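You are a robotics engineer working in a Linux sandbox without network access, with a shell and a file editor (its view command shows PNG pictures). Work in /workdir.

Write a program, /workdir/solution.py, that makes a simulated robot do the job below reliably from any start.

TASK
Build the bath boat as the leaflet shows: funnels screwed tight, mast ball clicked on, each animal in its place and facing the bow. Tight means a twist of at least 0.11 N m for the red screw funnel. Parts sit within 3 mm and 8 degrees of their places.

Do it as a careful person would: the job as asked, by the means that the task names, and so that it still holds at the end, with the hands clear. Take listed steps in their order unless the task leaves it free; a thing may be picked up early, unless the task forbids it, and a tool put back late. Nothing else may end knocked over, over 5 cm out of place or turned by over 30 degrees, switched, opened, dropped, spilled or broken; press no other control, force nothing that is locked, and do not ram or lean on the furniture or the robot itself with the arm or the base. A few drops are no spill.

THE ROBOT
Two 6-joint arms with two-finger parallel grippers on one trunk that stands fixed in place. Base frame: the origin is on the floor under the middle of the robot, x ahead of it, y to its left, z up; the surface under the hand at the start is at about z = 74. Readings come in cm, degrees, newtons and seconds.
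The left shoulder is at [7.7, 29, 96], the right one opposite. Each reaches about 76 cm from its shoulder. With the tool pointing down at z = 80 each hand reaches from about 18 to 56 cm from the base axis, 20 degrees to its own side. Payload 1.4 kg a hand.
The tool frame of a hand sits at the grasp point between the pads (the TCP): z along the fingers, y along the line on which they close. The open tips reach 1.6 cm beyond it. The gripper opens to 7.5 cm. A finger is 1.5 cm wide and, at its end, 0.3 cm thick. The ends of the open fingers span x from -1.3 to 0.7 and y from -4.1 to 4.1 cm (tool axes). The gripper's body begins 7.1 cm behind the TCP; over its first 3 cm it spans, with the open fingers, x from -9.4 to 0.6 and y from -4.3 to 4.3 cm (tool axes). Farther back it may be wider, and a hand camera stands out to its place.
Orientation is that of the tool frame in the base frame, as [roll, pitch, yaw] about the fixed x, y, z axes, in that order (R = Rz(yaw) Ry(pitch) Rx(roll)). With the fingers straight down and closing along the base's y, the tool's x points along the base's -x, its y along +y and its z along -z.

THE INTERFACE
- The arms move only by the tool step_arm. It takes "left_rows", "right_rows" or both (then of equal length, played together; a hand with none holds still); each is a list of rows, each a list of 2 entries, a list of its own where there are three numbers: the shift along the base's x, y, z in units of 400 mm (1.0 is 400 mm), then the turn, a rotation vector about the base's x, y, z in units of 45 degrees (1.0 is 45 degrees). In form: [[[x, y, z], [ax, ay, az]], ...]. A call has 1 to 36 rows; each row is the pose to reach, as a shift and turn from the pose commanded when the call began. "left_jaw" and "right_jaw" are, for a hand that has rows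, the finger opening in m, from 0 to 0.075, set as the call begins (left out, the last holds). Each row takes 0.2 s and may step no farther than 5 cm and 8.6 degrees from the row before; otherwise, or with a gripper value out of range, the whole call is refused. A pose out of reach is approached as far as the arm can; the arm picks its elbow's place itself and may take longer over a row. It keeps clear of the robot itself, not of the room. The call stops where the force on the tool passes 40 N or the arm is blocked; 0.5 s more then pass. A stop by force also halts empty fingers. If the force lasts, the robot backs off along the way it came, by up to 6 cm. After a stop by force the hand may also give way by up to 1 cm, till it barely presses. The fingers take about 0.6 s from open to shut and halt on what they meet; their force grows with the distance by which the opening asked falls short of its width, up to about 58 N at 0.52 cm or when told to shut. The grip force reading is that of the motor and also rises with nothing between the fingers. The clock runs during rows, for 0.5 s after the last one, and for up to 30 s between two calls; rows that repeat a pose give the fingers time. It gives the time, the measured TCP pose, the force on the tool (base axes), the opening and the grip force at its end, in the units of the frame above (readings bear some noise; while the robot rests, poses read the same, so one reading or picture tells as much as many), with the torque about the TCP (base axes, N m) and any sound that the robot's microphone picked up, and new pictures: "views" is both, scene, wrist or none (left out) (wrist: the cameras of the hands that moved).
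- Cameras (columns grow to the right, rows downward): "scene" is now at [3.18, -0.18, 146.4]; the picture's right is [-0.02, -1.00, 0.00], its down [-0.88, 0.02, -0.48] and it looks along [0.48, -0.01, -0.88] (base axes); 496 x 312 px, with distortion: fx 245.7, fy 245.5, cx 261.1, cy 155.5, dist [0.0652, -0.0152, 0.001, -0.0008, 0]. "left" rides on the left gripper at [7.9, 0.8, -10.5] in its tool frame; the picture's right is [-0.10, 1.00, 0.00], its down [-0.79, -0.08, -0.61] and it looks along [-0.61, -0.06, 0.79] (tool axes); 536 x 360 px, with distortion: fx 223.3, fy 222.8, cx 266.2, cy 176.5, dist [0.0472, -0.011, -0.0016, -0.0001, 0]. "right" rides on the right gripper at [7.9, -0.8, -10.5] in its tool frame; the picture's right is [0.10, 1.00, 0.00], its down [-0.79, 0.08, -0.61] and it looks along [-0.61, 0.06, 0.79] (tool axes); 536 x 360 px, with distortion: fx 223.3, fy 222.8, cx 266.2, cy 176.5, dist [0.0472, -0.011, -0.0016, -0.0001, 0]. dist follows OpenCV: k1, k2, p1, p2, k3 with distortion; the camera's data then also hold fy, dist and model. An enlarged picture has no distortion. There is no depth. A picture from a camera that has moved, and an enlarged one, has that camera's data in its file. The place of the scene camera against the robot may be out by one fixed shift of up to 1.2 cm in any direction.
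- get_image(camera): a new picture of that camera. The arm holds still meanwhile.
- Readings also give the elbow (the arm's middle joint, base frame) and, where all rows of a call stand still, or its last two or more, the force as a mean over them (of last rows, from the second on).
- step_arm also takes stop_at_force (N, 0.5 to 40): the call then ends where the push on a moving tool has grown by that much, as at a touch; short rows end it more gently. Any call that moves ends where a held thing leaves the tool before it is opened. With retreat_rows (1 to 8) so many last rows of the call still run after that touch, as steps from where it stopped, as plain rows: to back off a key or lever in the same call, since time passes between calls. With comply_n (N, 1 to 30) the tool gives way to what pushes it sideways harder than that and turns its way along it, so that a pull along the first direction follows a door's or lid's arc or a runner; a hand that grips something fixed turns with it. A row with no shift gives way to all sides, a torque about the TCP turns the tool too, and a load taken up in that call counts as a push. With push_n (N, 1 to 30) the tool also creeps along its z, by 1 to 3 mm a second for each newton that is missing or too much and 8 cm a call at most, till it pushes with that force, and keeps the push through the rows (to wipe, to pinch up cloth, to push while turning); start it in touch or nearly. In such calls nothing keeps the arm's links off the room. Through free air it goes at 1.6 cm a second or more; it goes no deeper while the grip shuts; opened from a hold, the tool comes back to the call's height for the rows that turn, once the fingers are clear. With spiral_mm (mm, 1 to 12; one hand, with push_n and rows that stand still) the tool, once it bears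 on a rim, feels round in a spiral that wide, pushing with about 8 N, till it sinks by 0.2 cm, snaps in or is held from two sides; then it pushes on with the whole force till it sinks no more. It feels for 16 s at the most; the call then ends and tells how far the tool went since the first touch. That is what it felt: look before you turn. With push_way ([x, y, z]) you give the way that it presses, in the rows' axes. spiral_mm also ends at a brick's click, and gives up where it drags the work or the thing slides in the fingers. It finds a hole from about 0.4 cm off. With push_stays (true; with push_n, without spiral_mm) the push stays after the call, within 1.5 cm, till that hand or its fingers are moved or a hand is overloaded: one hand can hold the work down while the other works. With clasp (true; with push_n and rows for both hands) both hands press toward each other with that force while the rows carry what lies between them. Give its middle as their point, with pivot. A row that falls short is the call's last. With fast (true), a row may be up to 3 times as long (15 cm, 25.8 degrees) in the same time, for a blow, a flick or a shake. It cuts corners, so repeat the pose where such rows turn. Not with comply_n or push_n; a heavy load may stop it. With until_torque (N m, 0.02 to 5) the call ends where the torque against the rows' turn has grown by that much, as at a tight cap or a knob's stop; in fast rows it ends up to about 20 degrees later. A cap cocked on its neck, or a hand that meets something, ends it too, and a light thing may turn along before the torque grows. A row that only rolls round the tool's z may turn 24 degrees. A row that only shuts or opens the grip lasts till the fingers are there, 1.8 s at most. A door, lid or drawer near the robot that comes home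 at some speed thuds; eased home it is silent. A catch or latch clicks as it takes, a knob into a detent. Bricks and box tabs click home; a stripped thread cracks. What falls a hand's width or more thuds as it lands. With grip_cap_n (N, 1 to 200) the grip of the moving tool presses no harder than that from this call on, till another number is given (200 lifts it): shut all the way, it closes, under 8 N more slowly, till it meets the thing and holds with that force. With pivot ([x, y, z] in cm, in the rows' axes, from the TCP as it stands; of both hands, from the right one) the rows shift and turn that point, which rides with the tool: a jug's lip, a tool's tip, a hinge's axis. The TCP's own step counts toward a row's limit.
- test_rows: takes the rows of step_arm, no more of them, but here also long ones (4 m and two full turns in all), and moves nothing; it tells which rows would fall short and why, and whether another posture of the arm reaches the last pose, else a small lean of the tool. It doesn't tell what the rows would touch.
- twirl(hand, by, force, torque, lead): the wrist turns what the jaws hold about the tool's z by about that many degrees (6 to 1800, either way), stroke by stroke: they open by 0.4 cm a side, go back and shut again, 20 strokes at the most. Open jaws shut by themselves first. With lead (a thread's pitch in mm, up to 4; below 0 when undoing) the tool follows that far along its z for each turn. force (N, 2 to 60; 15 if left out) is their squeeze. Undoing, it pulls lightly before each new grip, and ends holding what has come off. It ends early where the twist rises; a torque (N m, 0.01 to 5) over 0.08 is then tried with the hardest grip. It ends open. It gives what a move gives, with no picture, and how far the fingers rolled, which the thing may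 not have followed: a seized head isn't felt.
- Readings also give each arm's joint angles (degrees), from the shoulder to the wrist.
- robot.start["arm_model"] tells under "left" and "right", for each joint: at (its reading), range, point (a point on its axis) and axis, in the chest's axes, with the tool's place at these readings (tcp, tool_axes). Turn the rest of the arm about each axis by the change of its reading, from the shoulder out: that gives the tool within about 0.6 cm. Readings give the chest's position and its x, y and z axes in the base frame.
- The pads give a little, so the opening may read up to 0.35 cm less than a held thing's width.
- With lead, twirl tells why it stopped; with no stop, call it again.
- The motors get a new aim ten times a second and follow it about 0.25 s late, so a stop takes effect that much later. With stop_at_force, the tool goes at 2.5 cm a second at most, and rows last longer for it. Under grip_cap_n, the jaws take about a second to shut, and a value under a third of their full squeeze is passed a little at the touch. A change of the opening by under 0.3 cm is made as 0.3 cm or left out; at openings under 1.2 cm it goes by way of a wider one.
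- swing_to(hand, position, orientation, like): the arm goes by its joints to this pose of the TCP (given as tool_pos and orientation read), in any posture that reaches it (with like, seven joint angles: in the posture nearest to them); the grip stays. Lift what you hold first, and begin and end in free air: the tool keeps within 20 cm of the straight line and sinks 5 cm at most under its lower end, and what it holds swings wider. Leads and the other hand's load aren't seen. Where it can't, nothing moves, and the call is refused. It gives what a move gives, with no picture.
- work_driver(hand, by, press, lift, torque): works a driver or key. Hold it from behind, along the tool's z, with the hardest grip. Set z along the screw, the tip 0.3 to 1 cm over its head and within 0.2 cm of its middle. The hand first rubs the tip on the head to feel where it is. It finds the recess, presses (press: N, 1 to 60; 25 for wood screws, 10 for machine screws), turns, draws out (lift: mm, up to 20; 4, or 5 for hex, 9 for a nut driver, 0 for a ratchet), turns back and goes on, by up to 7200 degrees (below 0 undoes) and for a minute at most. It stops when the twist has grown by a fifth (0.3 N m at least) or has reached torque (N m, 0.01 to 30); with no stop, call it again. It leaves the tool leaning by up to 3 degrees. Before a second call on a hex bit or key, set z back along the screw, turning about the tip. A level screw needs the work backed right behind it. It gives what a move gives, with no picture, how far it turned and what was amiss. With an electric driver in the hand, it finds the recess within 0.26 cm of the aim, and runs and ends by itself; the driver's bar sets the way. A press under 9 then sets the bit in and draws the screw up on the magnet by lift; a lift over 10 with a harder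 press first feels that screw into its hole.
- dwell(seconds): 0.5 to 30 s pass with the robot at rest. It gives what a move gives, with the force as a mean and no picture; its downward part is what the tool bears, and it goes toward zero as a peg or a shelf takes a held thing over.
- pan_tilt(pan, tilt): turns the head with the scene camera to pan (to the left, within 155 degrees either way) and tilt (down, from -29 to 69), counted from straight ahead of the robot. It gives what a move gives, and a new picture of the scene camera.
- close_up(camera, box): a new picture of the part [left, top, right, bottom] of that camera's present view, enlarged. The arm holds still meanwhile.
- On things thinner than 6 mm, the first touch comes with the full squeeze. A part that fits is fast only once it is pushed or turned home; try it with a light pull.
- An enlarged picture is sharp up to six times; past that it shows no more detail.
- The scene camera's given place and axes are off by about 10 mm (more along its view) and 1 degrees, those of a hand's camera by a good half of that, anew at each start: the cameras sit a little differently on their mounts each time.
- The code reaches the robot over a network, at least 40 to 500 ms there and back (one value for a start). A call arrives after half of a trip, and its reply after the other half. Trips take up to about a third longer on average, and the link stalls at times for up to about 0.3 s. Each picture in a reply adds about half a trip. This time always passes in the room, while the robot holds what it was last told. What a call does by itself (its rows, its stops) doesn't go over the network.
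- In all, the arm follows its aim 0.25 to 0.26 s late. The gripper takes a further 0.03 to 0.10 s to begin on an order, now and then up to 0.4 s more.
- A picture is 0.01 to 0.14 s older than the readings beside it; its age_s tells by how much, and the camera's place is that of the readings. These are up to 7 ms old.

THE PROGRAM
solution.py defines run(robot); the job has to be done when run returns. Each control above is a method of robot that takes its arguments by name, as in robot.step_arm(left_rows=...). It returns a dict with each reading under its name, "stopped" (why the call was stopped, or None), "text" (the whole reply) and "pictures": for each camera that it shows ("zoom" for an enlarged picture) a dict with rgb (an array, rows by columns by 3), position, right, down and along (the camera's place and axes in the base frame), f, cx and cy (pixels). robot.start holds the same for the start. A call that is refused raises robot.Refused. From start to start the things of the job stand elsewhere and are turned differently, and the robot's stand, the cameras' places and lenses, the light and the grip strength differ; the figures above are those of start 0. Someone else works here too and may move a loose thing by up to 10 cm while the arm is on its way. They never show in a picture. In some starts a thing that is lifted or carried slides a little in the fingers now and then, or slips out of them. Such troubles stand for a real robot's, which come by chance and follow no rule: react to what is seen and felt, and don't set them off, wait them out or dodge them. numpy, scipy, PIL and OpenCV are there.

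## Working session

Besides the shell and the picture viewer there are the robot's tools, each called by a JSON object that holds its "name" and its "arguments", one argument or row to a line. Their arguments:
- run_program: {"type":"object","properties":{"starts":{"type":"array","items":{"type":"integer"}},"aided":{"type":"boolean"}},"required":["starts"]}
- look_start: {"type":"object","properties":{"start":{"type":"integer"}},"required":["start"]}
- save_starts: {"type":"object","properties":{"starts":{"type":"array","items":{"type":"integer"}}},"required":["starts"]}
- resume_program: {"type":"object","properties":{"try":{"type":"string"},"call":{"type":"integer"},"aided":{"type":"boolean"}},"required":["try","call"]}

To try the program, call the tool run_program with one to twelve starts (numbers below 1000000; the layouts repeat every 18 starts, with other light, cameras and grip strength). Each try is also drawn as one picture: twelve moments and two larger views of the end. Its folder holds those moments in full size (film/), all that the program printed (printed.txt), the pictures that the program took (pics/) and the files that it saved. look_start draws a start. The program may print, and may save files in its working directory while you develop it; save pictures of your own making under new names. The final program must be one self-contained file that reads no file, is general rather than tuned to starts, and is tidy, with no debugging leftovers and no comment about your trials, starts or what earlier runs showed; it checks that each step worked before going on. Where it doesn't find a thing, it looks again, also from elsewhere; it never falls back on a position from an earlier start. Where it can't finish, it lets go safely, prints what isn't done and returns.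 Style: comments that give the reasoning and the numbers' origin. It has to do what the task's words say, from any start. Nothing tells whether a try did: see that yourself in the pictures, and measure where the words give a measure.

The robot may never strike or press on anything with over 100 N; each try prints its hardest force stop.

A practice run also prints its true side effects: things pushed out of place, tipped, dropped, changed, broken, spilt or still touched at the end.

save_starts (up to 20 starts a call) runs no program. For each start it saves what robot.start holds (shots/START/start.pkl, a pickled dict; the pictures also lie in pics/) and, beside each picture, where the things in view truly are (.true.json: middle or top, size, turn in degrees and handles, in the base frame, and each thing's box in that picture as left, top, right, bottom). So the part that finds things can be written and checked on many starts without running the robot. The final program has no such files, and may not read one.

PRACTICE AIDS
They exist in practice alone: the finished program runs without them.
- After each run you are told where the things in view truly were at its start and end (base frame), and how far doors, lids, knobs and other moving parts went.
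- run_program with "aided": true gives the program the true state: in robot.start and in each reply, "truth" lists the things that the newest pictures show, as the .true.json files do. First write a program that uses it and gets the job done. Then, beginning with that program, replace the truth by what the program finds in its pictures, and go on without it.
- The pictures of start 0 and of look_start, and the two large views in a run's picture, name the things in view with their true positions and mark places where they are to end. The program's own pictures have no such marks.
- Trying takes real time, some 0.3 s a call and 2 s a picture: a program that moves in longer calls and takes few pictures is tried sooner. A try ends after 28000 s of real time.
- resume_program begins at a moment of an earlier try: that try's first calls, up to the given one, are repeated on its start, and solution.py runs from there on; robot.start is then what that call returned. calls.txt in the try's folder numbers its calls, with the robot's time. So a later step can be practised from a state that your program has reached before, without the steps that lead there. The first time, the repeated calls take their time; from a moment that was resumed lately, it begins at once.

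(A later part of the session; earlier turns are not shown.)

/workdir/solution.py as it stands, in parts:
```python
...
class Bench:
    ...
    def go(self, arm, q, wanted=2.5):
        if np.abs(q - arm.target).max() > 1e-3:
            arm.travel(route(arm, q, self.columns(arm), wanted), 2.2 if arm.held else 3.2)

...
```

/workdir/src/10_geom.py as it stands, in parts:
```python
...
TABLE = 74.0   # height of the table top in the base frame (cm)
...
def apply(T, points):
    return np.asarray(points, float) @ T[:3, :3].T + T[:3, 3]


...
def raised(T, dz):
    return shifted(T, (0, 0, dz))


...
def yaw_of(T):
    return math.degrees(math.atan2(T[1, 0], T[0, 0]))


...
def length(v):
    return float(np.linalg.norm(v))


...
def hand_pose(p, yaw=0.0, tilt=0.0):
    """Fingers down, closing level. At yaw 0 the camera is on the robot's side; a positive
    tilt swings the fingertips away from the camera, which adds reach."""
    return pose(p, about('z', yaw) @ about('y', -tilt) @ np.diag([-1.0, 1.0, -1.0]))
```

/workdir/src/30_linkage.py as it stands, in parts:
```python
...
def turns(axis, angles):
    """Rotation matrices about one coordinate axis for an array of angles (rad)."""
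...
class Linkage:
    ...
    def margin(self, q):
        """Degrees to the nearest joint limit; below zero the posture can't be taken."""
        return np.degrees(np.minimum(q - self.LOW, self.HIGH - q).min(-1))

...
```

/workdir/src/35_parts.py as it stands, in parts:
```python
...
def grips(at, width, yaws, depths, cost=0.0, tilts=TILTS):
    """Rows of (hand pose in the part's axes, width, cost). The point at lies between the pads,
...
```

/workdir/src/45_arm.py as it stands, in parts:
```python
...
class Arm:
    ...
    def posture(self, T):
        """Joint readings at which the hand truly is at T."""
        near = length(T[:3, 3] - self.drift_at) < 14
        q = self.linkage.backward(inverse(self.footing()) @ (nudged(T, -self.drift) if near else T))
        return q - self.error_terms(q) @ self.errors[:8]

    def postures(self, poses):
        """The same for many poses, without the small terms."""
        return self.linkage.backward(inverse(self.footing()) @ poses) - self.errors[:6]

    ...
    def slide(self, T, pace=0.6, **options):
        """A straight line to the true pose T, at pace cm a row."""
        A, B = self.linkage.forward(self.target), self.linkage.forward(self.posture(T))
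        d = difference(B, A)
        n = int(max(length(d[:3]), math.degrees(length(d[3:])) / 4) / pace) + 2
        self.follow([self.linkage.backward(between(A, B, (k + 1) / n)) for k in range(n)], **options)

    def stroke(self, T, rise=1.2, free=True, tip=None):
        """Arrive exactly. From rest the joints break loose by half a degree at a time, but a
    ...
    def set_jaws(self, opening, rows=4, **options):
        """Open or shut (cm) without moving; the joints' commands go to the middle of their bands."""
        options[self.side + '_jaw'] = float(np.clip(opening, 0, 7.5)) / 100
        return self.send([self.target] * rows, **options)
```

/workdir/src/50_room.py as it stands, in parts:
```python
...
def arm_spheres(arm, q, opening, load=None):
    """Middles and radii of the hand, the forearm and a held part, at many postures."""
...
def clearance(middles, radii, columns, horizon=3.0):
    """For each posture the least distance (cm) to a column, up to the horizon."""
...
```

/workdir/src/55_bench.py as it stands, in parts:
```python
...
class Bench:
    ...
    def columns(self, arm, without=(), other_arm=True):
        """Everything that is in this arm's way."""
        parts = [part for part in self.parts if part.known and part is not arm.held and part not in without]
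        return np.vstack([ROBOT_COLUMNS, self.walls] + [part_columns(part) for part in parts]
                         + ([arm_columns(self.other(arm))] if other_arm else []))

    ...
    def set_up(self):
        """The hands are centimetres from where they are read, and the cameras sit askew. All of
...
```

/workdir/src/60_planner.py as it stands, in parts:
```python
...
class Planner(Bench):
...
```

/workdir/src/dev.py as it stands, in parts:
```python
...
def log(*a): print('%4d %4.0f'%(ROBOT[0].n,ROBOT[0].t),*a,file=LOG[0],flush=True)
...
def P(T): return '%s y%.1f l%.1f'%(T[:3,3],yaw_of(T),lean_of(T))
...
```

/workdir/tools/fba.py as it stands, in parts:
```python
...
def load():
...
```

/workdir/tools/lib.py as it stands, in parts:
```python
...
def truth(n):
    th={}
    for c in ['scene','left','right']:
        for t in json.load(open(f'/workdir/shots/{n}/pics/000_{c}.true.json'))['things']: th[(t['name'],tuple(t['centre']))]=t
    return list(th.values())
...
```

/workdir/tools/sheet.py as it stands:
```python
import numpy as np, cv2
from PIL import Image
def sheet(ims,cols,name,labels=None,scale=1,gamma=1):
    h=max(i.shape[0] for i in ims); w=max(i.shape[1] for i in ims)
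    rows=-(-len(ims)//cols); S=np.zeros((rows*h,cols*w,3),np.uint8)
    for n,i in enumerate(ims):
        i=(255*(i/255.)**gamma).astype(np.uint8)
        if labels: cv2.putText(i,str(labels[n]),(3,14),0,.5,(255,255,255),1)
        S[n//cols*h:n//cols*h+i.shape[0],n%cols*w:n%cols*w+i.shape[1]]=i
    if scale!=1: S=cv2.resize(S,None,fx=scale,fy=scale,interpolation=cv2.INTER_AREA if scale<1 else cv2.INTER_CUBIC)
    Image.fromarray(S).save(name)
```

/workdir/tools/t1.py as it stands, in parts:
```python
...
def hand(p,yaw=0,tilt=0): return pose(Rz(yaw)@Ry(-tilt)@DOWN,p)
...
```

```bash
cd /workdir; cat src/60_planner.py src/dev.py src/x_setup.py tools/build.py tools/t15.py tools/lib.py
```

```text
# --------------------------------------------------------------------------
# Choosing the arm and the grip
# --------------------------------------------------------------------------

SPARE = 0.7     # room (cm) beside each finger on the way to a part
RELEASE = 0.45  # and when it is let go


class Seat:
    """Where a part goes: a pose on its support (None: the table), and the height over that
    pose at which it first meets what it goes into or over."""

    def __init__(self, support, local, entry=0.0):
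        self.support, self.local, self.entry = support, local, entry

    @property
    def T(self):
        return self.local if self.support is None else self.support.T @ self.local


def drop_bad_grips(kind):
    """Keeps the grips in which the open hand touches neither the table nor the part itself."""
    columns = part_columns(Part('', kind))
    middles = hand_middles(kind.grips, kind.widths + 2 * RELEASE)
    good = (clearance(middles, HAND[:, 3], columns) > 0) & ((middles[..., 2] - HAND[:, 3]).min(1) > 0.02)
    kind.grips, kind.widths, kind.costs = kind.grips[good], kind.widths[good], kind.costs[good]


def posture_costs(arm, poses, openings, columns, rise):
    """What speaks against each hand pose (inf: it can't be taken). The hand must also get
    to rise (cm) above it."""
    q, above = arm.postures(poses), poses.copy()
    above[..., 2, 3] += rise
    above = arm.postures(above)
    margin = np.minimum(arm.linkage.margin(q), arm.linkage.margin(above))
    costs, good = np.full(margin.shape, np.inf), margin > 0
    if good.any():
        room = clearance(*arm_spheres(arm, q[good], np.broadcast_to(openings, good.shape)[good]), columns, 1.5)
        # A nearly straight elbow is imprecise, and so is a wrist bent far to the side.
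        costs[good] = (np.where(room < 0.12, np.inf, 2.5 * (1.5 - room) ** 2) + np.maximum(0, 1 - margin[good] / 8)
                       + np.maximum(0, 35 - np.degrees(above[good, 2])) / 8 + q[good, 4] ** 2
                       + 0.1 * q[good, 5] ** 2)
    return costs


def grip_costs(arm, kind, T, columns, spare, rise=0.0):
    """For each of the kind's grips at pose T: the least cost over the turns that leave the
    part as it is, and that turn."""
    costs = posture_costs(arm, T @ kind.turns[:, None] @ kind.grips, np.minimum(kind.widths + 2 * spare, 7.5),
                          columns, rise)
    return costs.min(0), costs.argmin(0)


class Planner(Bench):
    def __init__(self, robot):
        super().__init__(robot)
        for kind in self.kinds.values():
            drop_bad_grips(kind)

    def free_arms(self):
        return [arm for arm in self.arms if arm.held is None]

    def pick_costs(self, arm, part, T):
        columns = self.columns(arm, [part], self.other(arm).held is not None)
        costs, turns = grip_costs(arm, part.kind, T, columns, SPARE)
        return costs + part.kind.costs, turns

    def place_costs(self, arm, part, seat, without=()):
        columns = self.columns(arm, [part, *without], self.other(arm).held is not None)
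        return grip_costs(arm, part.kind, seat.T, columns, RELEASE, seat.entry + 1)[0]

    def best_grip(self, part, seat, arms, without=()):
        """Cost, arm, hand pose in the part's axes, and width of the grip that suits both ends."""
        options = []
        for arm in arms:
            costs, turns = self.pick_costs(arm, part, part.T)
            costs = costs + self.place_costs(arm, part, seat, without)
            k = costs.argmin()
            options.append((costs[k], arm, part.kind.turns[turns[k]] @ part.kind.grips[k], part.kind.widths[k]))
        return min(options, key=lambda option: option[0])

    def free_places(self, part, xs, ys, yaws, without=()):
        """Poses on the table where the part could stand, and its distances from the others."""
        poses = np.array([upright(x, y, TABLE, yaw) for x in xs for y in ys for yaw in yaws])
        points = part.kind.points[part.kind.points[:, 2] < 6]
        points = (points @ poses[:, :3, :3].transpose(0, 2, 1) + poses[:, None, :3, 3]).astype(np.float32)
        columns = np.vstack([self.columns(arm, [part, *without], False) for arm in self.arms[:1]])
        room = clearance(points, np.zeros(points.shape[1], np.float32), columns, 5)
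        good = (room > 1) & (poses[:, 0, 3] > self.front + min(part.kind.girth, 4.5))
        return poses[good], room[good]

    def stopover(self, part, seat, arms, without=()):
        """Where to put a part down and take it anew if no one grip suits both ends."""
        kind = part.kind
        yaws = [0] if kind.symmetry == ROUND else range(0, kind.symmetry, 15)
        poses, room = self.free_places(part, np.arange(self.front, 56, 2.5), np.arange(-42, 43, 3.0), yaws)
        order = np.argsort(np.random.default_rng(0).uniform(0, 2, len(poses)) - room)[:70]
        first = {arm: self.pick_costs(arm, part, part.T)[0] for arm in self.free_arms()}
        last = {arm: self.place_costs(arm, part, seat, without) for arm in arms}
        best = (np.inf, None)
        for T in poses[order]:
            stop = Seat(None, T)
            cost = min((costs + self.place_costs(arm, part, stop)).min() for arm, costs in first.items())
            if cost < best[0]:
                cost += min((costs + self.pick_costs(arm, part, T)[0]).min() for arm, costs in last.items())
                best = min(best, (cost, stop), key=lambda option: option[0])
        return best

    def building_site(self):
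        """Where the deck lies now, or close by: broadside on, with the stern to the left,
        and near enough for the hands to come down straight on the mast's top."""
        x, y = self.deck.T[:2, 3]
        poses, room = self.free_places(self.hull, x + np.arange(-4, 12), y + np.arange(-10, 11, 1.5),
                                       (-102, -96, -90, -84, -78), [self.deck])
        if not len(poses):
            raise Trouble('there is no room to build the boat')
        costs = (0.25 * np.abs(poses[:, 0, 3] - 35) + 0.1 * np.abs(poses[:, 1, 3]) + 2 * np.abs(poses[:, 0, 0])
                 + 0.35 * (5 - room) ** 2)
        return Seat(None, poses[costs.argmin()])

    def seat(self, part):
        hull, deck = self.hull, self.deck
        placed = {other.name: other for other in self.parts if other.done}
        second = part.name in placed
        animal, _, piece = part.name.partition(' ')
        if piece == 'body':
            return Seat(deck, upright(*SOCKETS[animal], DECK_TOP - SOCKET_DEPTH), SOCKET_DEPTH)
        if piece == 'head':
            body = placed[animal + ' body']
            return Seat(body, pose((0, 0, body.kind.height - PEG)), PEG)
        if part.name == 'mast':
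            return Seat(deck, pose((MAST_X, 0, DECK_TOP - SOCKET_DEPTH)), SOCKET_DEPTH)
        if part.name in ('buoy', 'pennant', 'ball'):
            z = {'buoy': 1.44 + 1.18 * second, 'pennant': 8.38, 'ball': 11.5}[part.name]
            return Seat(placed['mast'], pose((0, 0, z)), 12.7 - z)
        if part.name == 'ballast':
            return Seat(hull, pose((1.57, 0, 0.4)), 0.8)
        if part.name == 'wheel':
            return Seat(hull, pose((-16.8, 0, 1.06)), 1.72)
        x, z = {'deck': (0, 4.5), 'cabin': (-7.5, 4.5 + DECK_TOP), 'roof': (-7.5, 8.5 + DECK_TOP),
                'funnel': (POSTS[not second], 9.5 + DECK_TOP)}[part.name]
        return Seat(hull, pose((x, 0, z)), 12.3 - z)
# ---- development hooks (not part of the final program) ----
import sys, os, pickle, json, time
sys.path.insert(0,'/workdir/tools')
np.set_printoptions(precision=2,suppress=True,linewidth=200)
DEV=json.load(open('/workdir/dev.json')) if os.path.exists('/workdir/dev.json') else {}
class Counted:
    def __init__(s,robot): s.robot=robot; s.start=robot.start; s.n=0; s.last=robot.start; s.t=0
    def __getattr__(s,name):
        if name.startswith('__'): raise AttributeError(name)
        f=getattr(s.robot,name)
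        if not callable(f) or isinstance(f,type): return f
        def call(**k):
            r=f(**k); s.n+=1; s.t=r.get('t',s.t)
            if 'left_tool_pos' in r: s.last=r
            text=r.get('text','')
            for line in text.split('\n'):
                if any(w in line.lower() for w in('sound','heard','click','thud','crack','reach')): log('  REPLY',line[:200])
            if r.get('stopped'): log('  STOPPED',r['stopped'])
            return r
        return call
ROBOT=[None]; LOG=[None]
def log(*a): print('%4d %4.0f'%(ROBOT[0].n,ROBOT[0].t),*a,file=LOG[0],flush=True)
def overlay(fit,name):
    ims=[]
    for pic in dict.fromkeys(o.picture for o in fit.outlines):
        im=(255*(np.clip(pic.rgb,0,255)/255)**.7).astype(np.uint8)
        for o in fit.outlines:
            if o.picture is not pic: continue
            px=pic.project(apply(o.thing.T,o.points)); ok=(abs(o.residuals()[0])<2.5*o.tolerance())&(o.weight>.2)
            for (u,v),k in zip(px+.5,ok): u,v=int(u),int(v); im[max(v-1,0):max(v+1,0),max(u-1,0):max(u+1,0)]=(0,255,0) if k else (255,0,255)
        ims.append(np.pad(im,((0,max(0,360-im.shape[0])),(0,0),(0,0))))
    os.makedirs('fits',exist_ok=True)
    if ims: cv2.imwrite('fits/%04d_%s.jpg'%(ROBOT[0].n,name.replace(' ','_')),np.hstack(ims)[...,::-1],[1,92])
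def P(T): return '%s y%.1f l%.1f'%(T[:3,3],yaw_of(T),lean_of(T))
def D(d): return '%s %s'%(d[:3],np.degrees(d[3:]).round(1))
def trace(what,*a):
    if what=='survey':
        c,parts,plan=a; log('survey','; '.join('%s %.2f'%(p.name,m) for p in parts for m,n,T in c if T is p.local and m<.7),'MISSING',[p.name for p in parts if not p.known])
    elif what=='mount': arm,fit,m,s=a; log('mount',arm.side,D(difference(m.local,arm.nominal_mount)),'%.2f'%s); overlay(fit,'mount%.2f'%s)
    elif what=='landmark': arm,fit,l,s,c=a; s<.6 and c>100 and (log('landmark',arm.side,l.name,'%.2f %d'%(s,c)),overlay(fit,l.name))
    elif what=='adjust': a[0].misses=a[1]
    elif what=='head': b,fit,T=a; log('adjust',np.array(b.misses).round(1),*[x.errors*([57.3]*8+[1]*3+[57.3]*2) for x in b.arms]); log('head',D(difference(b.head.frame.T,T)),'%.2f %.2f'%(fit.support(b.deck)[0],fit.support(b.hull)[0])); overlay(fit,'head'); check(b)
    else:
        out=[]
        for x in a:
            if isinstance(x,Fit): overlay(x,what)
            elif isinstance(x,Part): out.append(x.name)
            elif isinstance(x,Arm): out.append(x.side)
            elif isinstance(x,np.ndarray) and x.shape==(4,4): out.append(P(x))
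            elif isinstance(x,np.ndarray) and x.shape==(6,): out.append(D(x))
            elif isinstance(x,(float,np.floating)): out.append('%.2f'%x)
            else: out.append(str(x))
        log(what,*out)
def check(b):
    n=int(os.getcwd().split('start')[-1].split('_')[0])
    if n>17: return
    NAMES={'blue boat hull':'hull','steel ballast bar':'ballast','red paddle wheel':'wheel','cream boat deck':'deck','white boat cabin':'cabin','green cabin roof':'roof','brown boat mast':'mast','striped lifebuoy':'buoy','yellow pennant':'pennant','red screw funnel':'funnel','red mast ball':'ball'}
    OFFS={'hull':-2.25,'pennant':-1.35,'fox head':.5,'giraffe head':.4,'lion head':.15}; out=[]
    for t in json.load(open(f'/workdir/shots/{n}/pics/000_scene.true.json'))['things']:
        k=NAMES.get(t['name'],t['name']); T=upright(*t['centre'][:2],74,t['yaw'])@pose((-OFFS.get(k,0),0,0))
        e=sorted([p.T[:2,3]-T[:2,3] for p in b.parts if p.name==k and p.known],key=length)
        if e: out.append('%s %s'%(k,(e[0]*10).round().astype(int)))
    log('check mm',' '.join(out))
_run=run
def run(robot):
    ROBOT[0]=Counted(robot); LOG[0]=open('log.txt','w'); t=time.time()
    try: _run(ROBOT[0])
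    except Exception:
        import traceback; log(traceback.format_exc()); print(traceback.format_exc()[-600:])
    log('end, real %.0f s'%(time.time()-t))
def run(robot):
    Bench(robot).set_up()
import sys,glob
# usage: build.py [extra dev files...]; only= prefix list
parts=sorted(glob.glob('/workdir/src/[0-9][0-9]_*.py'))
args=sys.argv[1:]
if args and args[0].startswith('upto'): parts=[p for p in parts if int(p.split('/')[-1][:2])<=int(args[0][4:])]; args=args[1:]
open('/workdir/solution.py','w').write('\n\n\n'.join(open(p).read().strip('\n') for p in parts+args)+'\n')
from lib import *
import lib
lib.trace=lambda *a:0
class R: pass
ORDER=['wheel','ballast','deck','cabin','roof','funnel','funnel','mast','buoy','buoy','pennant','ball']+[a+' body' for a in('giraffe','fox','lion')]+[a+' head' for a in('giraffe','fox','lion')]
for n in map(int,sys.argv[1:] or range(18)):
    R.start=pickle.load(open(f'shots/{n}/start.pkl','rb')); B=Planner(R); t0=time.time()
    if n==0: print({k:len(v.grips) for k,v in B.kinds.items()})
    for k,T in map(true_pose,truth(n)):
        p=next((p for p in B.parts if p.name==k and not p.known),None)
        if p: p.local=T; p.known=True
    for a in B.arms: a.q=a.target=a.linkage.backward(hand_pose((22,46*a.sign,98),45*a.sign,15)); a.update_frames()
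    B.front=min(p.points()[:,0].min() for p in B.parts if p.known); site=B.building_site(); out=['site %s %.0f'%(site.T[:2,3].round(),yaw_of(site.T))]
    def tr(p,seat,arms,without=()):
        c,arm,G,w=B.best_grip(p,seat,arms,without)
        if c>7:
            c2,stop=B.stopover(p,seat,arms,without); out.append('%s %.0f stop %.0f'%(p.name,c,c2))
    tr(B.deck,Seat(None,raised(site.T,4.5),7.8),B.arms[1:],[B.hull]); B.deck.known=False
    tr(B.hull,site,B.arms[:1]); B.hull.local=site.T; B.hull.done=True
    for k in ORDER:
        p=next(p for p in B.parts if p.name==k and not p.done); seat=B.seat(p)
        if p.known: tr(p,seat,B.arms)
        p.local=seat.local; p.parent=seat.support; p.known=p.done=True
    print(n,'; '.join(out),'%.0fs'%(time.time()-t0))
import sys,pickle,json,time,glob,os
os.environ.setdefault('OPENBLAS_NUM_THREADS','1')
sys.path.insert(0,'/workdir/tools')
from sheet import sheet
for f in sorted(glob.glob('/workdir/src/[0-9][0-9]_*.py')): exec(compile(open(f).read(),f,'exec'))
np.set_printoptions(precision=2,suppress=True,linewidth=170)
def read(r,s):
    a,b,c=r[s+'_orientation']; return pose(r[s+'_tool_pos'],about('z',c)@about('y',b)@about('x',a))
def truth(n):
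    th={}
    for c in ['scene','left','right']:
        for t in json.load(open(f'/workdir/shots/{n}/pics/000_{c}.true.json'))['things']: th[(t['name'],tuple(t['centre']))]=t
    return list(th.values())
NAMES={'blue boat hull':'hull','steel ballast bar':'ballast','red paddle wheel':'wheel','cream boat deck':'deck','white boat cabin':'cabin','green cabin roof':'roof','brown boat mast':'mast','striped lifebuoy':'buoy','yellow pennant':'pennant','red screw funnel':'funnel','red mast ball':'ball'}
OFFS={'hull':-2.25,'pennant':-1.4,'fox head':.5,'giraffe head':.4,'lion head':.15}
def true_pose(t):
    n=NAMES.get(t['name'],t['name']); return n,upright(t['centre'][0],t['centre'][1],74,t['yaw'])@pose((-OFFS.get(n,0),0,0))
def draw(pic,outlines,zoom=1,gamma=.7):
    im=(255*(np.clip(pic.rgb,0,255)/255)**gamma).astype(np.uint8)
    if zoom!=1: im=cv2.resize(im,None,fx=zoom,fy=zoom,interpolation=cv2.INTER_CUBIC)
    for o in outlines:
        if o.picture is not pic: continue
        px=pic.project(apply(o.thing.T,o.points)); r=o.residuals()[0]; ok=(abs(r)<2.5*o.tolerance())&(o.weight>.2)
        for (u,v),k in zip((px+.5)*zoom,ok):
            u,v=int(u),int(v); im[max(v-(zoom>1),0):v+1,max(u-(zoom>1),0):u+1]=(0,255,0) if k else (255,0,255)
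    return im
```

View /workdir/start0/pics/000_scene.png

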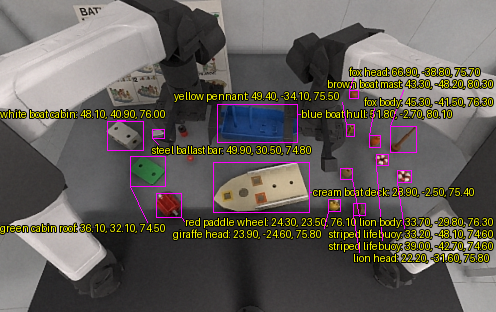

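```bash
cd /workdir; ls pics | head -50; ls runs/011_start0; cat runs/011_start0/log.txt; python tools/t15.py 0 1 3 5
```

```text
a.png
b0.png
b1.png
b2.png
lay0.png
lay1.png
calls.txt
film
film.png
fits
log.txt
pics
printed.txt
solution.py
   7    9 survey  MISSING ['wheel', 'ballast', 'cabin', 'roof', 'funnel', 'mast', 'buoy', 'pennant', 'ball', 'fox body', 'fox head', 'lion body', 'lion head', 'giraffe body', 'giraffe head', 'funnel', 'buoy']
  33    9 survey wheel 0.48; cabin 0.59; roof 0.65; buoy 0.65; lion head 0.55; buoy 0.61 MISSING []
  41   40 mount left [ 0.06 -0.23 -0.51] [ 0.2 -0.2 -0.2] 0.91
  41   40 mount left [ 0.06 -0.23 -0.51] [ 0.2 -0.2 -0.1] 0.91
  41   40 mount left [ 0.06 -0.23 -0.51] [ 0.2 -0.2 -0.2] 0.91
  42   40 landmark left deck 0.88 500
  42   40 landmark left hull 0.79 214
  42   40 adjust [0.] [ 1.04 -0.4   0.5  -0.38 -3.6   4.62 -0.1  -0.25] [ 0.    0.    0.    0.    0.    0.   -0.1  -0.25] [29.65 -0.95 74.  ] y101.7 l0.0
  45   50 landmark left deck 0.88 604
  45   50 landmark left hull 0.81 198
  45   50 adjust [0.2 0.2] [-0.02 -0.16  0.17 -0.41 -4.08  3.15 -0.06 -0.25] [ 0.    0.    0.    0.    0.    0.   -0.1  -0.25] [29.33 -1.49 74.  ] y102.1 l0.0
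  48   55 landmark left deck 0.89 552
  48   55 landmark left hull 0.84 183
  48   55 adjust [0.3 0.2 0.3] [ 0.07  0.12 -0.38 -0.12 -4.22  3.32 -0.03 -0.24] [ 0.    0.    0.    0.    0.    0.   -0.1  -0.25] [29.51 -1.57 74.  ] y102.0 l0.0
  51   63 landmark left deck 0.93 108
  51   63 landmark left hull 0.78 286
  51   63 adjust [0.2 0.1 0.4 0.3] [-0.27 -0.06 -0.14 -0.13 -4.16  2.85  0.   -0.24] [ 0.    0.    0.    0.    0.    0.   -0.1  -0.25] [29.26 -1.65 74.  ] y102.2 l0.0
  54   70 landmark left deck 0.83 461
  54   70 landmark left hull 0.82 248
  54   70 adjust [0.2 0.1 0.5 0.3 0.3] [-0.43 -0.04 -0.16 -0.15 -4.1   2.66 -0.   -0.24] [ 0.    0.    0.    0.    0.    0.   -0.1  -0.25] [29.15 -1.76 74.  ] y102.3 l0.0
  57   76 landmark left deck 0.87 558
  57   76 landmark left hull 0.82 107
  57   76 adjust [0.1 0.1 0.7 0.3 0.3 0.7] [-0.29 -0.19  0.05 -0.29 -4.04  2.82 -0.   -0.23] [ 0.    0.    0.    0.    0.    0.   -0.1  -0.25] [29.18 -1.66 74.  ] y102.2 l0.0
  67   99 mount right [-0.4  -0.27  0.56] [-0.   0.3 -0.1] 0.91
  67   99 mount right [-0.4  -0.27  0.56] [-0.   0.3 -0.1] 0.91
  67   99 mount right [-0.4  -0.27  0.56] [-0.   0.3 -0.1] 0.91
  68   99 landmark right deck 0.83 645
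  68   99 landmark right hull 0.75 157
  68   99 adjust [0.1 0.1 0.7 0.3 0.3 0.7 0.1] [ 0.35 -0.09 -0.09 -0.25 -4.04  2.81 -0.01 -0.23] [ 1.53 -0.8   0.62 -3.53 -0.89  6.48 -0.1  -0.25] [29.56 -1.44 74.  ] y102.8 l0.0
  71  107 landmark right deck 0.67 378
  71  107 landmark right hull 0.88 280
  71  107 adjust [0.1 0.2 0.7 0.3 0.3 0.6 0.2 0.2] [ 0.97 -0.15 -0.01 -0.27 -4.03  2.93 -0.   -0.23] [ 1.56  0.41 -0.95 -2.74 -0.95  5.97  0.04 -0.24] [29.87 -1.15 74.  ] y103.3 l0.0
  74  113 landmark right deck 0.91 593
  74  113 landmark right hull 0.32 22
  74  113 adjust [0.1 0.2 0.7 0.3 0.3 0.7 0.2 0.4 0.5] [ 0.95 -0.06 -0.13 -0.23 -4.03  2.88 -0.01 -0.23] [ 1.49  0.36 -0.93 -2.86 -0.96  5.83  0.04 -0.23] [29.89 -1.19 74.  ] y103.4 l0.0
  77  119 landmark right deck 0.88 612
  77  119 landmark right hull 0.79 237
  77  119 adjust [0.1 0.2 0.7 0.3 0.3 0.6 0.1 0.5 0.5 0.2] [ 0.88 -0.09 -0.09 -0.25 -4.03  2.88 -0.01 -0.23] [ 1.44  0.1  -0.5  -3.1  -1.03  5.88  0.04 -0.22] [29.85 -1.21 74.  ] y103.3 l0.0
  80  127 landmark right deck 0.77 134
  80  127 landmark right hull 0.86 280
  80  127 adjust [0.1 0.2 0.7 0.3 0.3 0.6 0.1 0.5 0.5 0.2 0.2] [ 0.88 -0.09 -0.08 -0.25 -4.02  2.89 -0.01 -0.23] [ 1.49  0.11 -0.52 -3.09 -0.98  5.93  0.03 -0.23] [29.84 -1.21 74.  ] y103.3 l0.0
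  83  132 landmark right deck 0.82 475
  83  132 landmark right hull 0.84 171
  83  132 adjust [0.1 0.2 0.7 0.3 0.3 0.6 0.1 0.5 0.5 0.2 0.1 0.2] [ 0.89 -0.11 -0.05 -0.26 -4.02  2.91 -0.   -0.23] [ 1.56  0.15 -0.57 -3.06 -0.89  6.    0.03 -0.23] [29.84 -1.2  74.  ] y103.3 l0.0
  85  138 head [ 0.35 -0.8  -0.34] [-0.8  0.3  1.5] 0.91 0.91
  85  138 check mm hull [11 20] ballast [ 2 20] wheel [ 4 14] deck [ 9 13] cabin [ 0 19] roof [ 2 18] mast [21 16] buoy [21 15] buoy [20 16] pennant [18 19] giraffe body [16 17] giraffe head [15 11] lion body [18 13] lion head [17 11] fox body [20 17] fox head [18 24]
  85  138 end, real 91 s
{'hull': 314, 'deck': 40, 'wheel': 11, 'ballast': 19, 'cabin': 21, 'roof': 14, 'funnel': 20, 'mast': 11, 'buoy': 14, 'pennant': 186, 'ball': 18, 'fox body': 120, 'fox head': 248, 'lion body': 120, 'lion head': 38, 'giraffe body': 120, 'giraffe head': 248}
0 site [35. -0.] -90; deck inf stop 0; fox head inf stop 5; lion head inf stop inf 7s
1 site [ 35. -10.] -90; buoy inf stop inf; lion head inf stop inf 3s
3 site [40.  0.] -90; ballast inf stop 4; buoy inf stop inf; fox body inf stop inf; giraffe head inf stop 4; lion head inf stop inf 6s
5 site [45.  2.] -90; cabin inf stop inf; giraffe body 8 stop 4; fox body inf stop inf; lion head inf stop inf 5s
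```

```bash
cd /workdir; cat > tools/t16.py <<'E'
from lib import *
class R: pass
for n in range(18):
    R.start=pickle.load(open(f'shots/{n}/start.pkl','rb')); B=Planner(R)
    for k,T in map(true_pose,truth(n)):
        a=B.arms[int(T[1,3]<0)]; r=length(T[:2,3]-a.linkage.base[:2])
        if r<63 or k=='hull': continue
        kind=B.kinds[k]; P=T@kind.turns[:,None]@kind.grips; q=a.postures(P); m=a.linkage.margin(q)
        tilt=np.degrees(np.arccos(-kind.grips[:,2,2])).round()
        print(n,k,'r %.1f'%r,'xy',T[:2,3].round(),'yaw %.0f'%yaw_of(T),' '.join('%d:%.0f/%.0f'%(t,m[:,tilt==t].max(),np.degrees(q[:,tilt==t,2]).max()) for t in np.unique(tilt) if t>=30))
for t in truth(0): print(t['name'],t['size'])
E
python tools/t16.py
```

```text
1 buoy r 68.8 xy [ 74. -39.] yaw 105 30:-10/22 38:-10/0
1 lion body r 66.3 xy [ 72. -23.] yaw -42 30:-10/43 38:-10/0 45:22/32 51:36/46
3 buoy r 67.0 xy [ 71. -46.] yaw -52 30:-10/38 38:-10/0
3 giraffe head r 67.2 xy [ 73. -33.] yaw 20 30:-10/36 38:-10/0 45:12/22 51:29/39
5 giraffe body r 66.4 xy [67.  3.] yaw 78 30:-10/42 38:-10/0 45:21/31 51:36/46
5 lion head r 69.4 xy [70. -4.] yaw 159 30:-10/0 38:-10/0 45:-10/0 51:-10/0
6 buoy r 63.2 xy [ 68. -40.] yaw 166 30:-10/59 38:27/37
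6 fox body r 70.4 xy [ 76. -27.] yaw -169 30:-10/0 38:-10/0 45:-10/0 51:-10/0
7 buoy r 70.1 xy [71.  5.] yaw 93 30:-10/0 38:-10/0
7 pennant r 67.6 xy [ 71. -13.] yaw 78 30:-10/0 38:-10/0 45:-10/0 51:-7/3
9 giraffe head r 64.8 xy [67. -9.] yaw 48 30:-10/51 38:10/20 45:32/42 51:44/54
11 lion head r 65.4 xy [ 71. -27.] yaw 98 30:-10/0 38:-10/0 45:-10/0 51:-10/0
13 lion body r 70.5 xy [71. -4.] yaw -99 30:-10/0 38:-10/0 45:-10/0 51:-10/0
15 buoy r 69.5 xy [70.  2.] yaw 120 30:-10/14 38:-10/0
17 fox body r 67.3 xy [ 73. -35.] yaw 179 30:-10/36 38:-10/0 45:13/23 51:30/40
17 fox head r 70.8 xy [ 76. -23.] yaw -119 30:-10/0 38:-10/0 45:-10/0 51:-10/0
blue boat hull [32.5, 12.0, 12.3]
steel ballast bar [5.0, 2.2, 1.6]
red paddle wheel [4.8, 8.6, 4.2]
cream boat deck [28.0, 12.0, 2.8]
white boat cabin [8.8, 5.2, 4.0]
green cabin roof [9.6, 5.8, 1.0]
brown boat mast [2.8, 2.8, 12.7]
striped lifebuoy [3.4, 3.4, 1.2]
striped lifebuoy [3.4, 3.4, 1.2]
yellow pennant [4.8, 2.0, 3.0]
giraffe body [2.8, 2.8, 6.9]
giraffe head [3.6, 2.8, 3.5]
lion body [2.8, 2.8, 4.7]
lion head [3.1, 3.4, 3.6]
fox body [2.8, 2.8, 4.7]
fox head [3.8, 2.8, 3.4]
```

```bash
cd /workdir; cat > src/x_cam.py <<'E'
def run(robot):
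    B=Planner(robot); B.set_up()
    arm=B.arms[1]
    cols=B.columns(arm)
    for tilt in (56,64,72):
        best=None
        for x in range(50,70,2):
            for y in range(-50,0,2):
                yaw=math.degrees(math.atan2(y+30,x-6)); T=hand_pose((x,y,TABLE+1.5),yaw,tilt); q=arm.postures(T[None])
                if arm.linkage.margin(q)[0]<5 or arm.linkage.margin(arm.postures(raised(T,9)[None]))[0]<3: continue
                c=clearance(*arm_spheres(arm,q,2),cols,6)[0]
                if best is None or c>best[0]: best=c,T
        log('tilt',tilt,best[0],P(best[1])); T=best[1]
        cam=lambda:(apply(arm.hand.T,(8.2,0,-11.2))[2]-TABLE, apply(arm.hand.T,(0.3,0,1.6))[2]-TABLE)
        z=TABLE+4-apply(T,(8.2,0,-11.2))[2]
        B.go(arm,arm.posture(raised(T,z))); arm.set_jaws(2); arm.stroke(raised(T,z)); arm.stroke(raised(T,z))
        for k in range(10):
            z-=0.5; arm.slide(raised(T,z)); lag=arm.hand.T[2,3]-raised(T,z)[2,3]
            log('cam centre %.2f tip %.2f lag %.2f'%(*cam(),lag),robot.last['right_force'],np.degrees(arm.q-arm.target))
            if lag>1.0 or cam()[1]<0.3: break
        arm.slide(raised(T,z+6))
E
python tools/build.py src/x_cam.py src/dev.py
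```

```text
(no output)
```

{"name": "run_program", "arguments": {
  "starts": [6]
}}

```text
start 6: the program ran to its end; ended at 192 s after 136 calls; force stops 0; side effects: none; picture: runs/012_start6/film.png
truly, at the start (base frame, cm): blue boat hull middle [68.9, -3.7, 80.1], turned 5.0 degrees; steel ballast bar middle [45.8, 17.7, 74.8], turned 117.0 degrees; red paddle wheel middle [34.8, 21.2, 76.1], turned -168.0 degrees; cream boat deck middle [37.6, -1.2, 75.4], turned -87.0 degrees; white boat cabin middle [49.4, 32.9, 76.0], turned 6.0 degrees; green cabin roof middle [61.6, 25.9, 74.5], turned 60.0 degrees; brown boat mast middle [54.8, -41.4, 80.3], turned -116.0 degrees; striped lifebuoy middle [68.4, -39.7, 74.6], turned 166.0 degrees; striped lifebuoy middle [43.0, -26.0, 74.6], turned 90.0 degrees; yellow pennant middle [43.8, -33.3, 75.5], turned 24.0 degrees; giraffe body middle [50.0, -52.6, 77.4], turned -162.0 degrees; giraffe head middle [36.3, -28.2, 75.8], turned 119.0 degrees; lion body middle [56.4, -27.6, 76.3], turned 6.0 degrees; lion head middle [56.9, -48.6, 75.8], turned -34.0 degrees; fox body middle [76.3, -27.2, 76.3], turned -169.0 degrees; fox head middle [67.7, -23.6, 75.7], turned -79.0 degrees
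truly, at the end (base frame, cm): blue boat hull middle [68.9, -3.7, 80.1], turned 5.0 degrees; steel ballast bar middle [45.8, 17.7, 74.8], turned 117.0 degrees; red paddle wheel middle [34.8, 21.2, 76.1], turned -168.0 degrees; cream boat deck middle [37.6, -1.2, 75.4], turned -87.0 degrees; white boat cabin middle [49.4, 32.9, 76.0], turned 6.0 degrees; green cabin roof middle [61.6, 25.9, 74.5], turned 60.0 degrees; brown boat mast middle [54.8, -41.4, 80.3], turned -116.0 degrees; striped lifebuoy middle [68.4, -39.7, 74.6], turned 166.0 degrees; striped lifebuoy middle [43.0, -26.0, 74.6], turned 90.0 degrees; yellow pennant middle [43.8, -33.3, 75.5], turned 24.0 degrees; giraffe body middle [50.0, -52.6, 77.4], turned -162.0 degrees; giraffe head middle [36.3, -28.2, 75.8], turned 119.0 degrees; lion body middle [56.4, -27.6, 76.3], turned 6.0 degrees; lion head middle [56.9, -48.6, 75.8], turned -34.0 degrees; fox body middle [76.3, -27.2, 76.3], turned -169.0 degrees; fox head middle [67.7, -23.6, 75.7], turned -79.0 degrees
```

```bash
cd /workdir; cat runs/012_start6/log.txt
```

```text
   7    7 survey hull 0.51; deck 0.61 MISSING ['wheel', 'ballast', 'cabin', 'roof', 'funnel', 'mast', 'buoy', 'pennant', 'ball', 'fox body', 'fox head', 'lion body', 'lion head', 'giraffe body', 'giraffe head', 'funnel', 'buoy']
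  40    7 survey wheel 0.59; cabin 0.49; buoy 0.61; fox body 0.70; lion head 0.42; giraffe head 0.70; buoy 0.58 MISSING []
  48   37 mount left [ 0.8   0.49 -1.01] [ 0.   0.2 -0.3] 0.83
  48   37 mount left [ 0.8   0.49 -1.01] [ 0.   0.2 -0.3] 0.83
  48   37 mount left [ 0.8   0.49 -1.01] [ 0.   0.2 -0.3] 0.83
  77   91 mount right [-0.14 -0.18 -1.04] [-0.3 -0.3 -0.2] 0.96
  77   91 mount right [-0.14 -0.18 -1.04] [-0.3 -0.3 -0.2] 0.96
  77   91 mount right [-0.14 -0.18 -1.04] [-0.3 -0.3 -0.2] 0.96
  98  132 adjust [0.2 0.1 0.2 0.1 0.  0.1 0.1 0.1 0.2 0.4 0.2 0.2 0.4 0.2] [ 0.04 -0.13  0.29 -1.29 -0.23 -0.3   0.04  0.05  0.18  0.19  0.08  0.46 -0.21] [ 0.23 -0.03  0.38  0.17  1.28  3.23  0.04  0.06  0.74  0.26  0.   -0.16 -0.26]
  98  132 head [-1.61 -0.47  1.28] [-0.6 -0.2 -0.1] 0.94 0.88
  98  132 check mm hull [6 0] ballast [7 2] wheel [7 1] deck [6 2] cabin [9 1] roof [8 1] mast [4 0] buoy [3 1] buoy [4 2] pennant [5 2] giraffe body [3 2] giraffe head [4 2] lion body [4 1] lion head [3 2] fox body [4 0] fox head [5 1]
  98  132 tilt 56 3.4494364 [ 62.  -16.   75.5] y-166.0 l124.0
 103  145 cam centre 3.29 tip 2.59 lag -0.29 [-3.8, -1.4, 1.7] [-0.03  0.09  0.42 -0.16 -0.14 -0.15]
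 104  146 cam centre 2.77 tip 2.04 lag -0.34 [-3.8, -1.2, 2.3] [-0.01  0.17  0.31 -0.03 -0.03 -0.09]
 105  147 cam centre 2.35 tip 1.66 lag -0.23 [-4.4, -1.5, 2.8] [ 0.06  0.02  0.38 -0.06  0.03 -0.1 ]
 106  148 cam centre 1.82 tip 1.10 lag -0.29 [-4.7, -1.5, 2.4] [ 0.    0.07  0.36  0.01  0.07 -0.08]
 107  149 cam centre 1.33 tip 0.63 lag -0.25 [-3.1, -0.8, 2.1] [ 0.    0.02  0.49 -0.17 -0.01 -0.13]
 108  150 cam centre 1.05 tip 0.38 lag -0.00 [-3.9, -1.9, 4.4] [-0.06 -0.33  0.52  0.05 -0.08 -0.16]
 109  151 cam centre 1.02 tip 0.35 lag 0.47 [-7.6, -2.3, 6.1] [-0.05 -1.12  0.67  0.68  0.01 -0.1 ]
 110  152 cam centre 0.98 tip 0.28 lag 0.90 [-10.1, -2.8, 10.6] [-0.02 -1.87  0.79  1.41  0.05 -0.09]
 111  155 tilt 64 3.5131075 [ 62.  -16.   75.5] y-166.0 l116.0
 116  164 cam centre 3.56 tip 5.11 lag 0.11 [-1.1, -0.8, 2.4] [ 0.03 -0.08  0.04 -0.18 -0.02  0.09]
 117  165 cam centre 3.06 tip 4.55 lag 0.06 [-1.6, -0.5, 2.1] [ 0.07 -0.15  0.12  0.01  0.02  0.12]
 118  166 cam centre 2.47 tip 3.91 lag -0.07 [-2.7, -0.7, 2.2] [ 0.03 -0.06  0.17  0.07 -0.01  0.08]
 119  167 cam centre 2.02 tip 3.49 lag 0.00 [-3.1, 0.0, 2.4] [ 0.09 -0.22  0.4  -0.1   0.04  0.12]
 120  168 cam centre 1.41 tip 2.83 lag -0.16 [-6.8, -1.4, 5.6] [-0.04 -0.12  0.51 -0.12 -0.06  0.04]
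 121  169 cam centre 1.31 tip 2.75 lag 0.27 [-7.1, -1.3, 6.7] [ 0.   -0.78  0.59  0.36 -0.04  0.07]
 122  170 cam centre 1.28 tip 2.72 lag 0.74 [-8.4, -2.6, 10.5] [ 0.06 -1.61  0.76  1.02  0.02  0.1 ]
 123  171 cam centre 1.25 tip 2.56 lag 1.08 [-9.6, -2.2, 13.7] [-0.01 -2.33  0.47  2.53 -0.03  0.06]
 124  174 tilt 72 3.5751774 [ 62.  -16.   75.5] y-166.0 l108.0
 129  183 cam centre 3.46 tip 7.03 lag -0.03 [-0.7, 0.0, 1.9] [ 0.14 -0.04  0.29 -0.3   0.08 -0.07]
 130  184 cam centre 2.83 tip 6.37 lag -0.19 [-4.8, -1.5, 2.6] [ 0.11  0.14  0.35 -0.44  0.05 -0.06]
 131  185 cam centre 2.21 tip 5.70 lag -0.35 [-3.1, -0.3, 1.5] [ 0.13  0.22  0.54 -0.52  0.07 -0.06]
 132  186 cam centre 1.69 tip 5.13 lag -0.42 [-3.8, -1.1, 2.6] [ 0.11  0.19  0.6  -0.34  0.06 -0.07]
 133  187 cam centre 1.61 tip 5.10 lag 0.05 [-5.7, -0.7, 5.4] [ 0.06 -0.53  0.71  0.06  0.   -0.08]
 134  188 cam centre 1.56 tip 5.16 lag 0.60 [-4.9, -1.5, 9.5] [ 0.31 -0.99  0.18  0.65  0.42  0.03]
 135  189 cam centre 1.54 tip 5.14 lag 1.08 [-8.4, -2.7, 12.5] [ 0.3  -1.89  0.37  1.34  0.43 -0.  ]
 136  192 end, real 128 s
```

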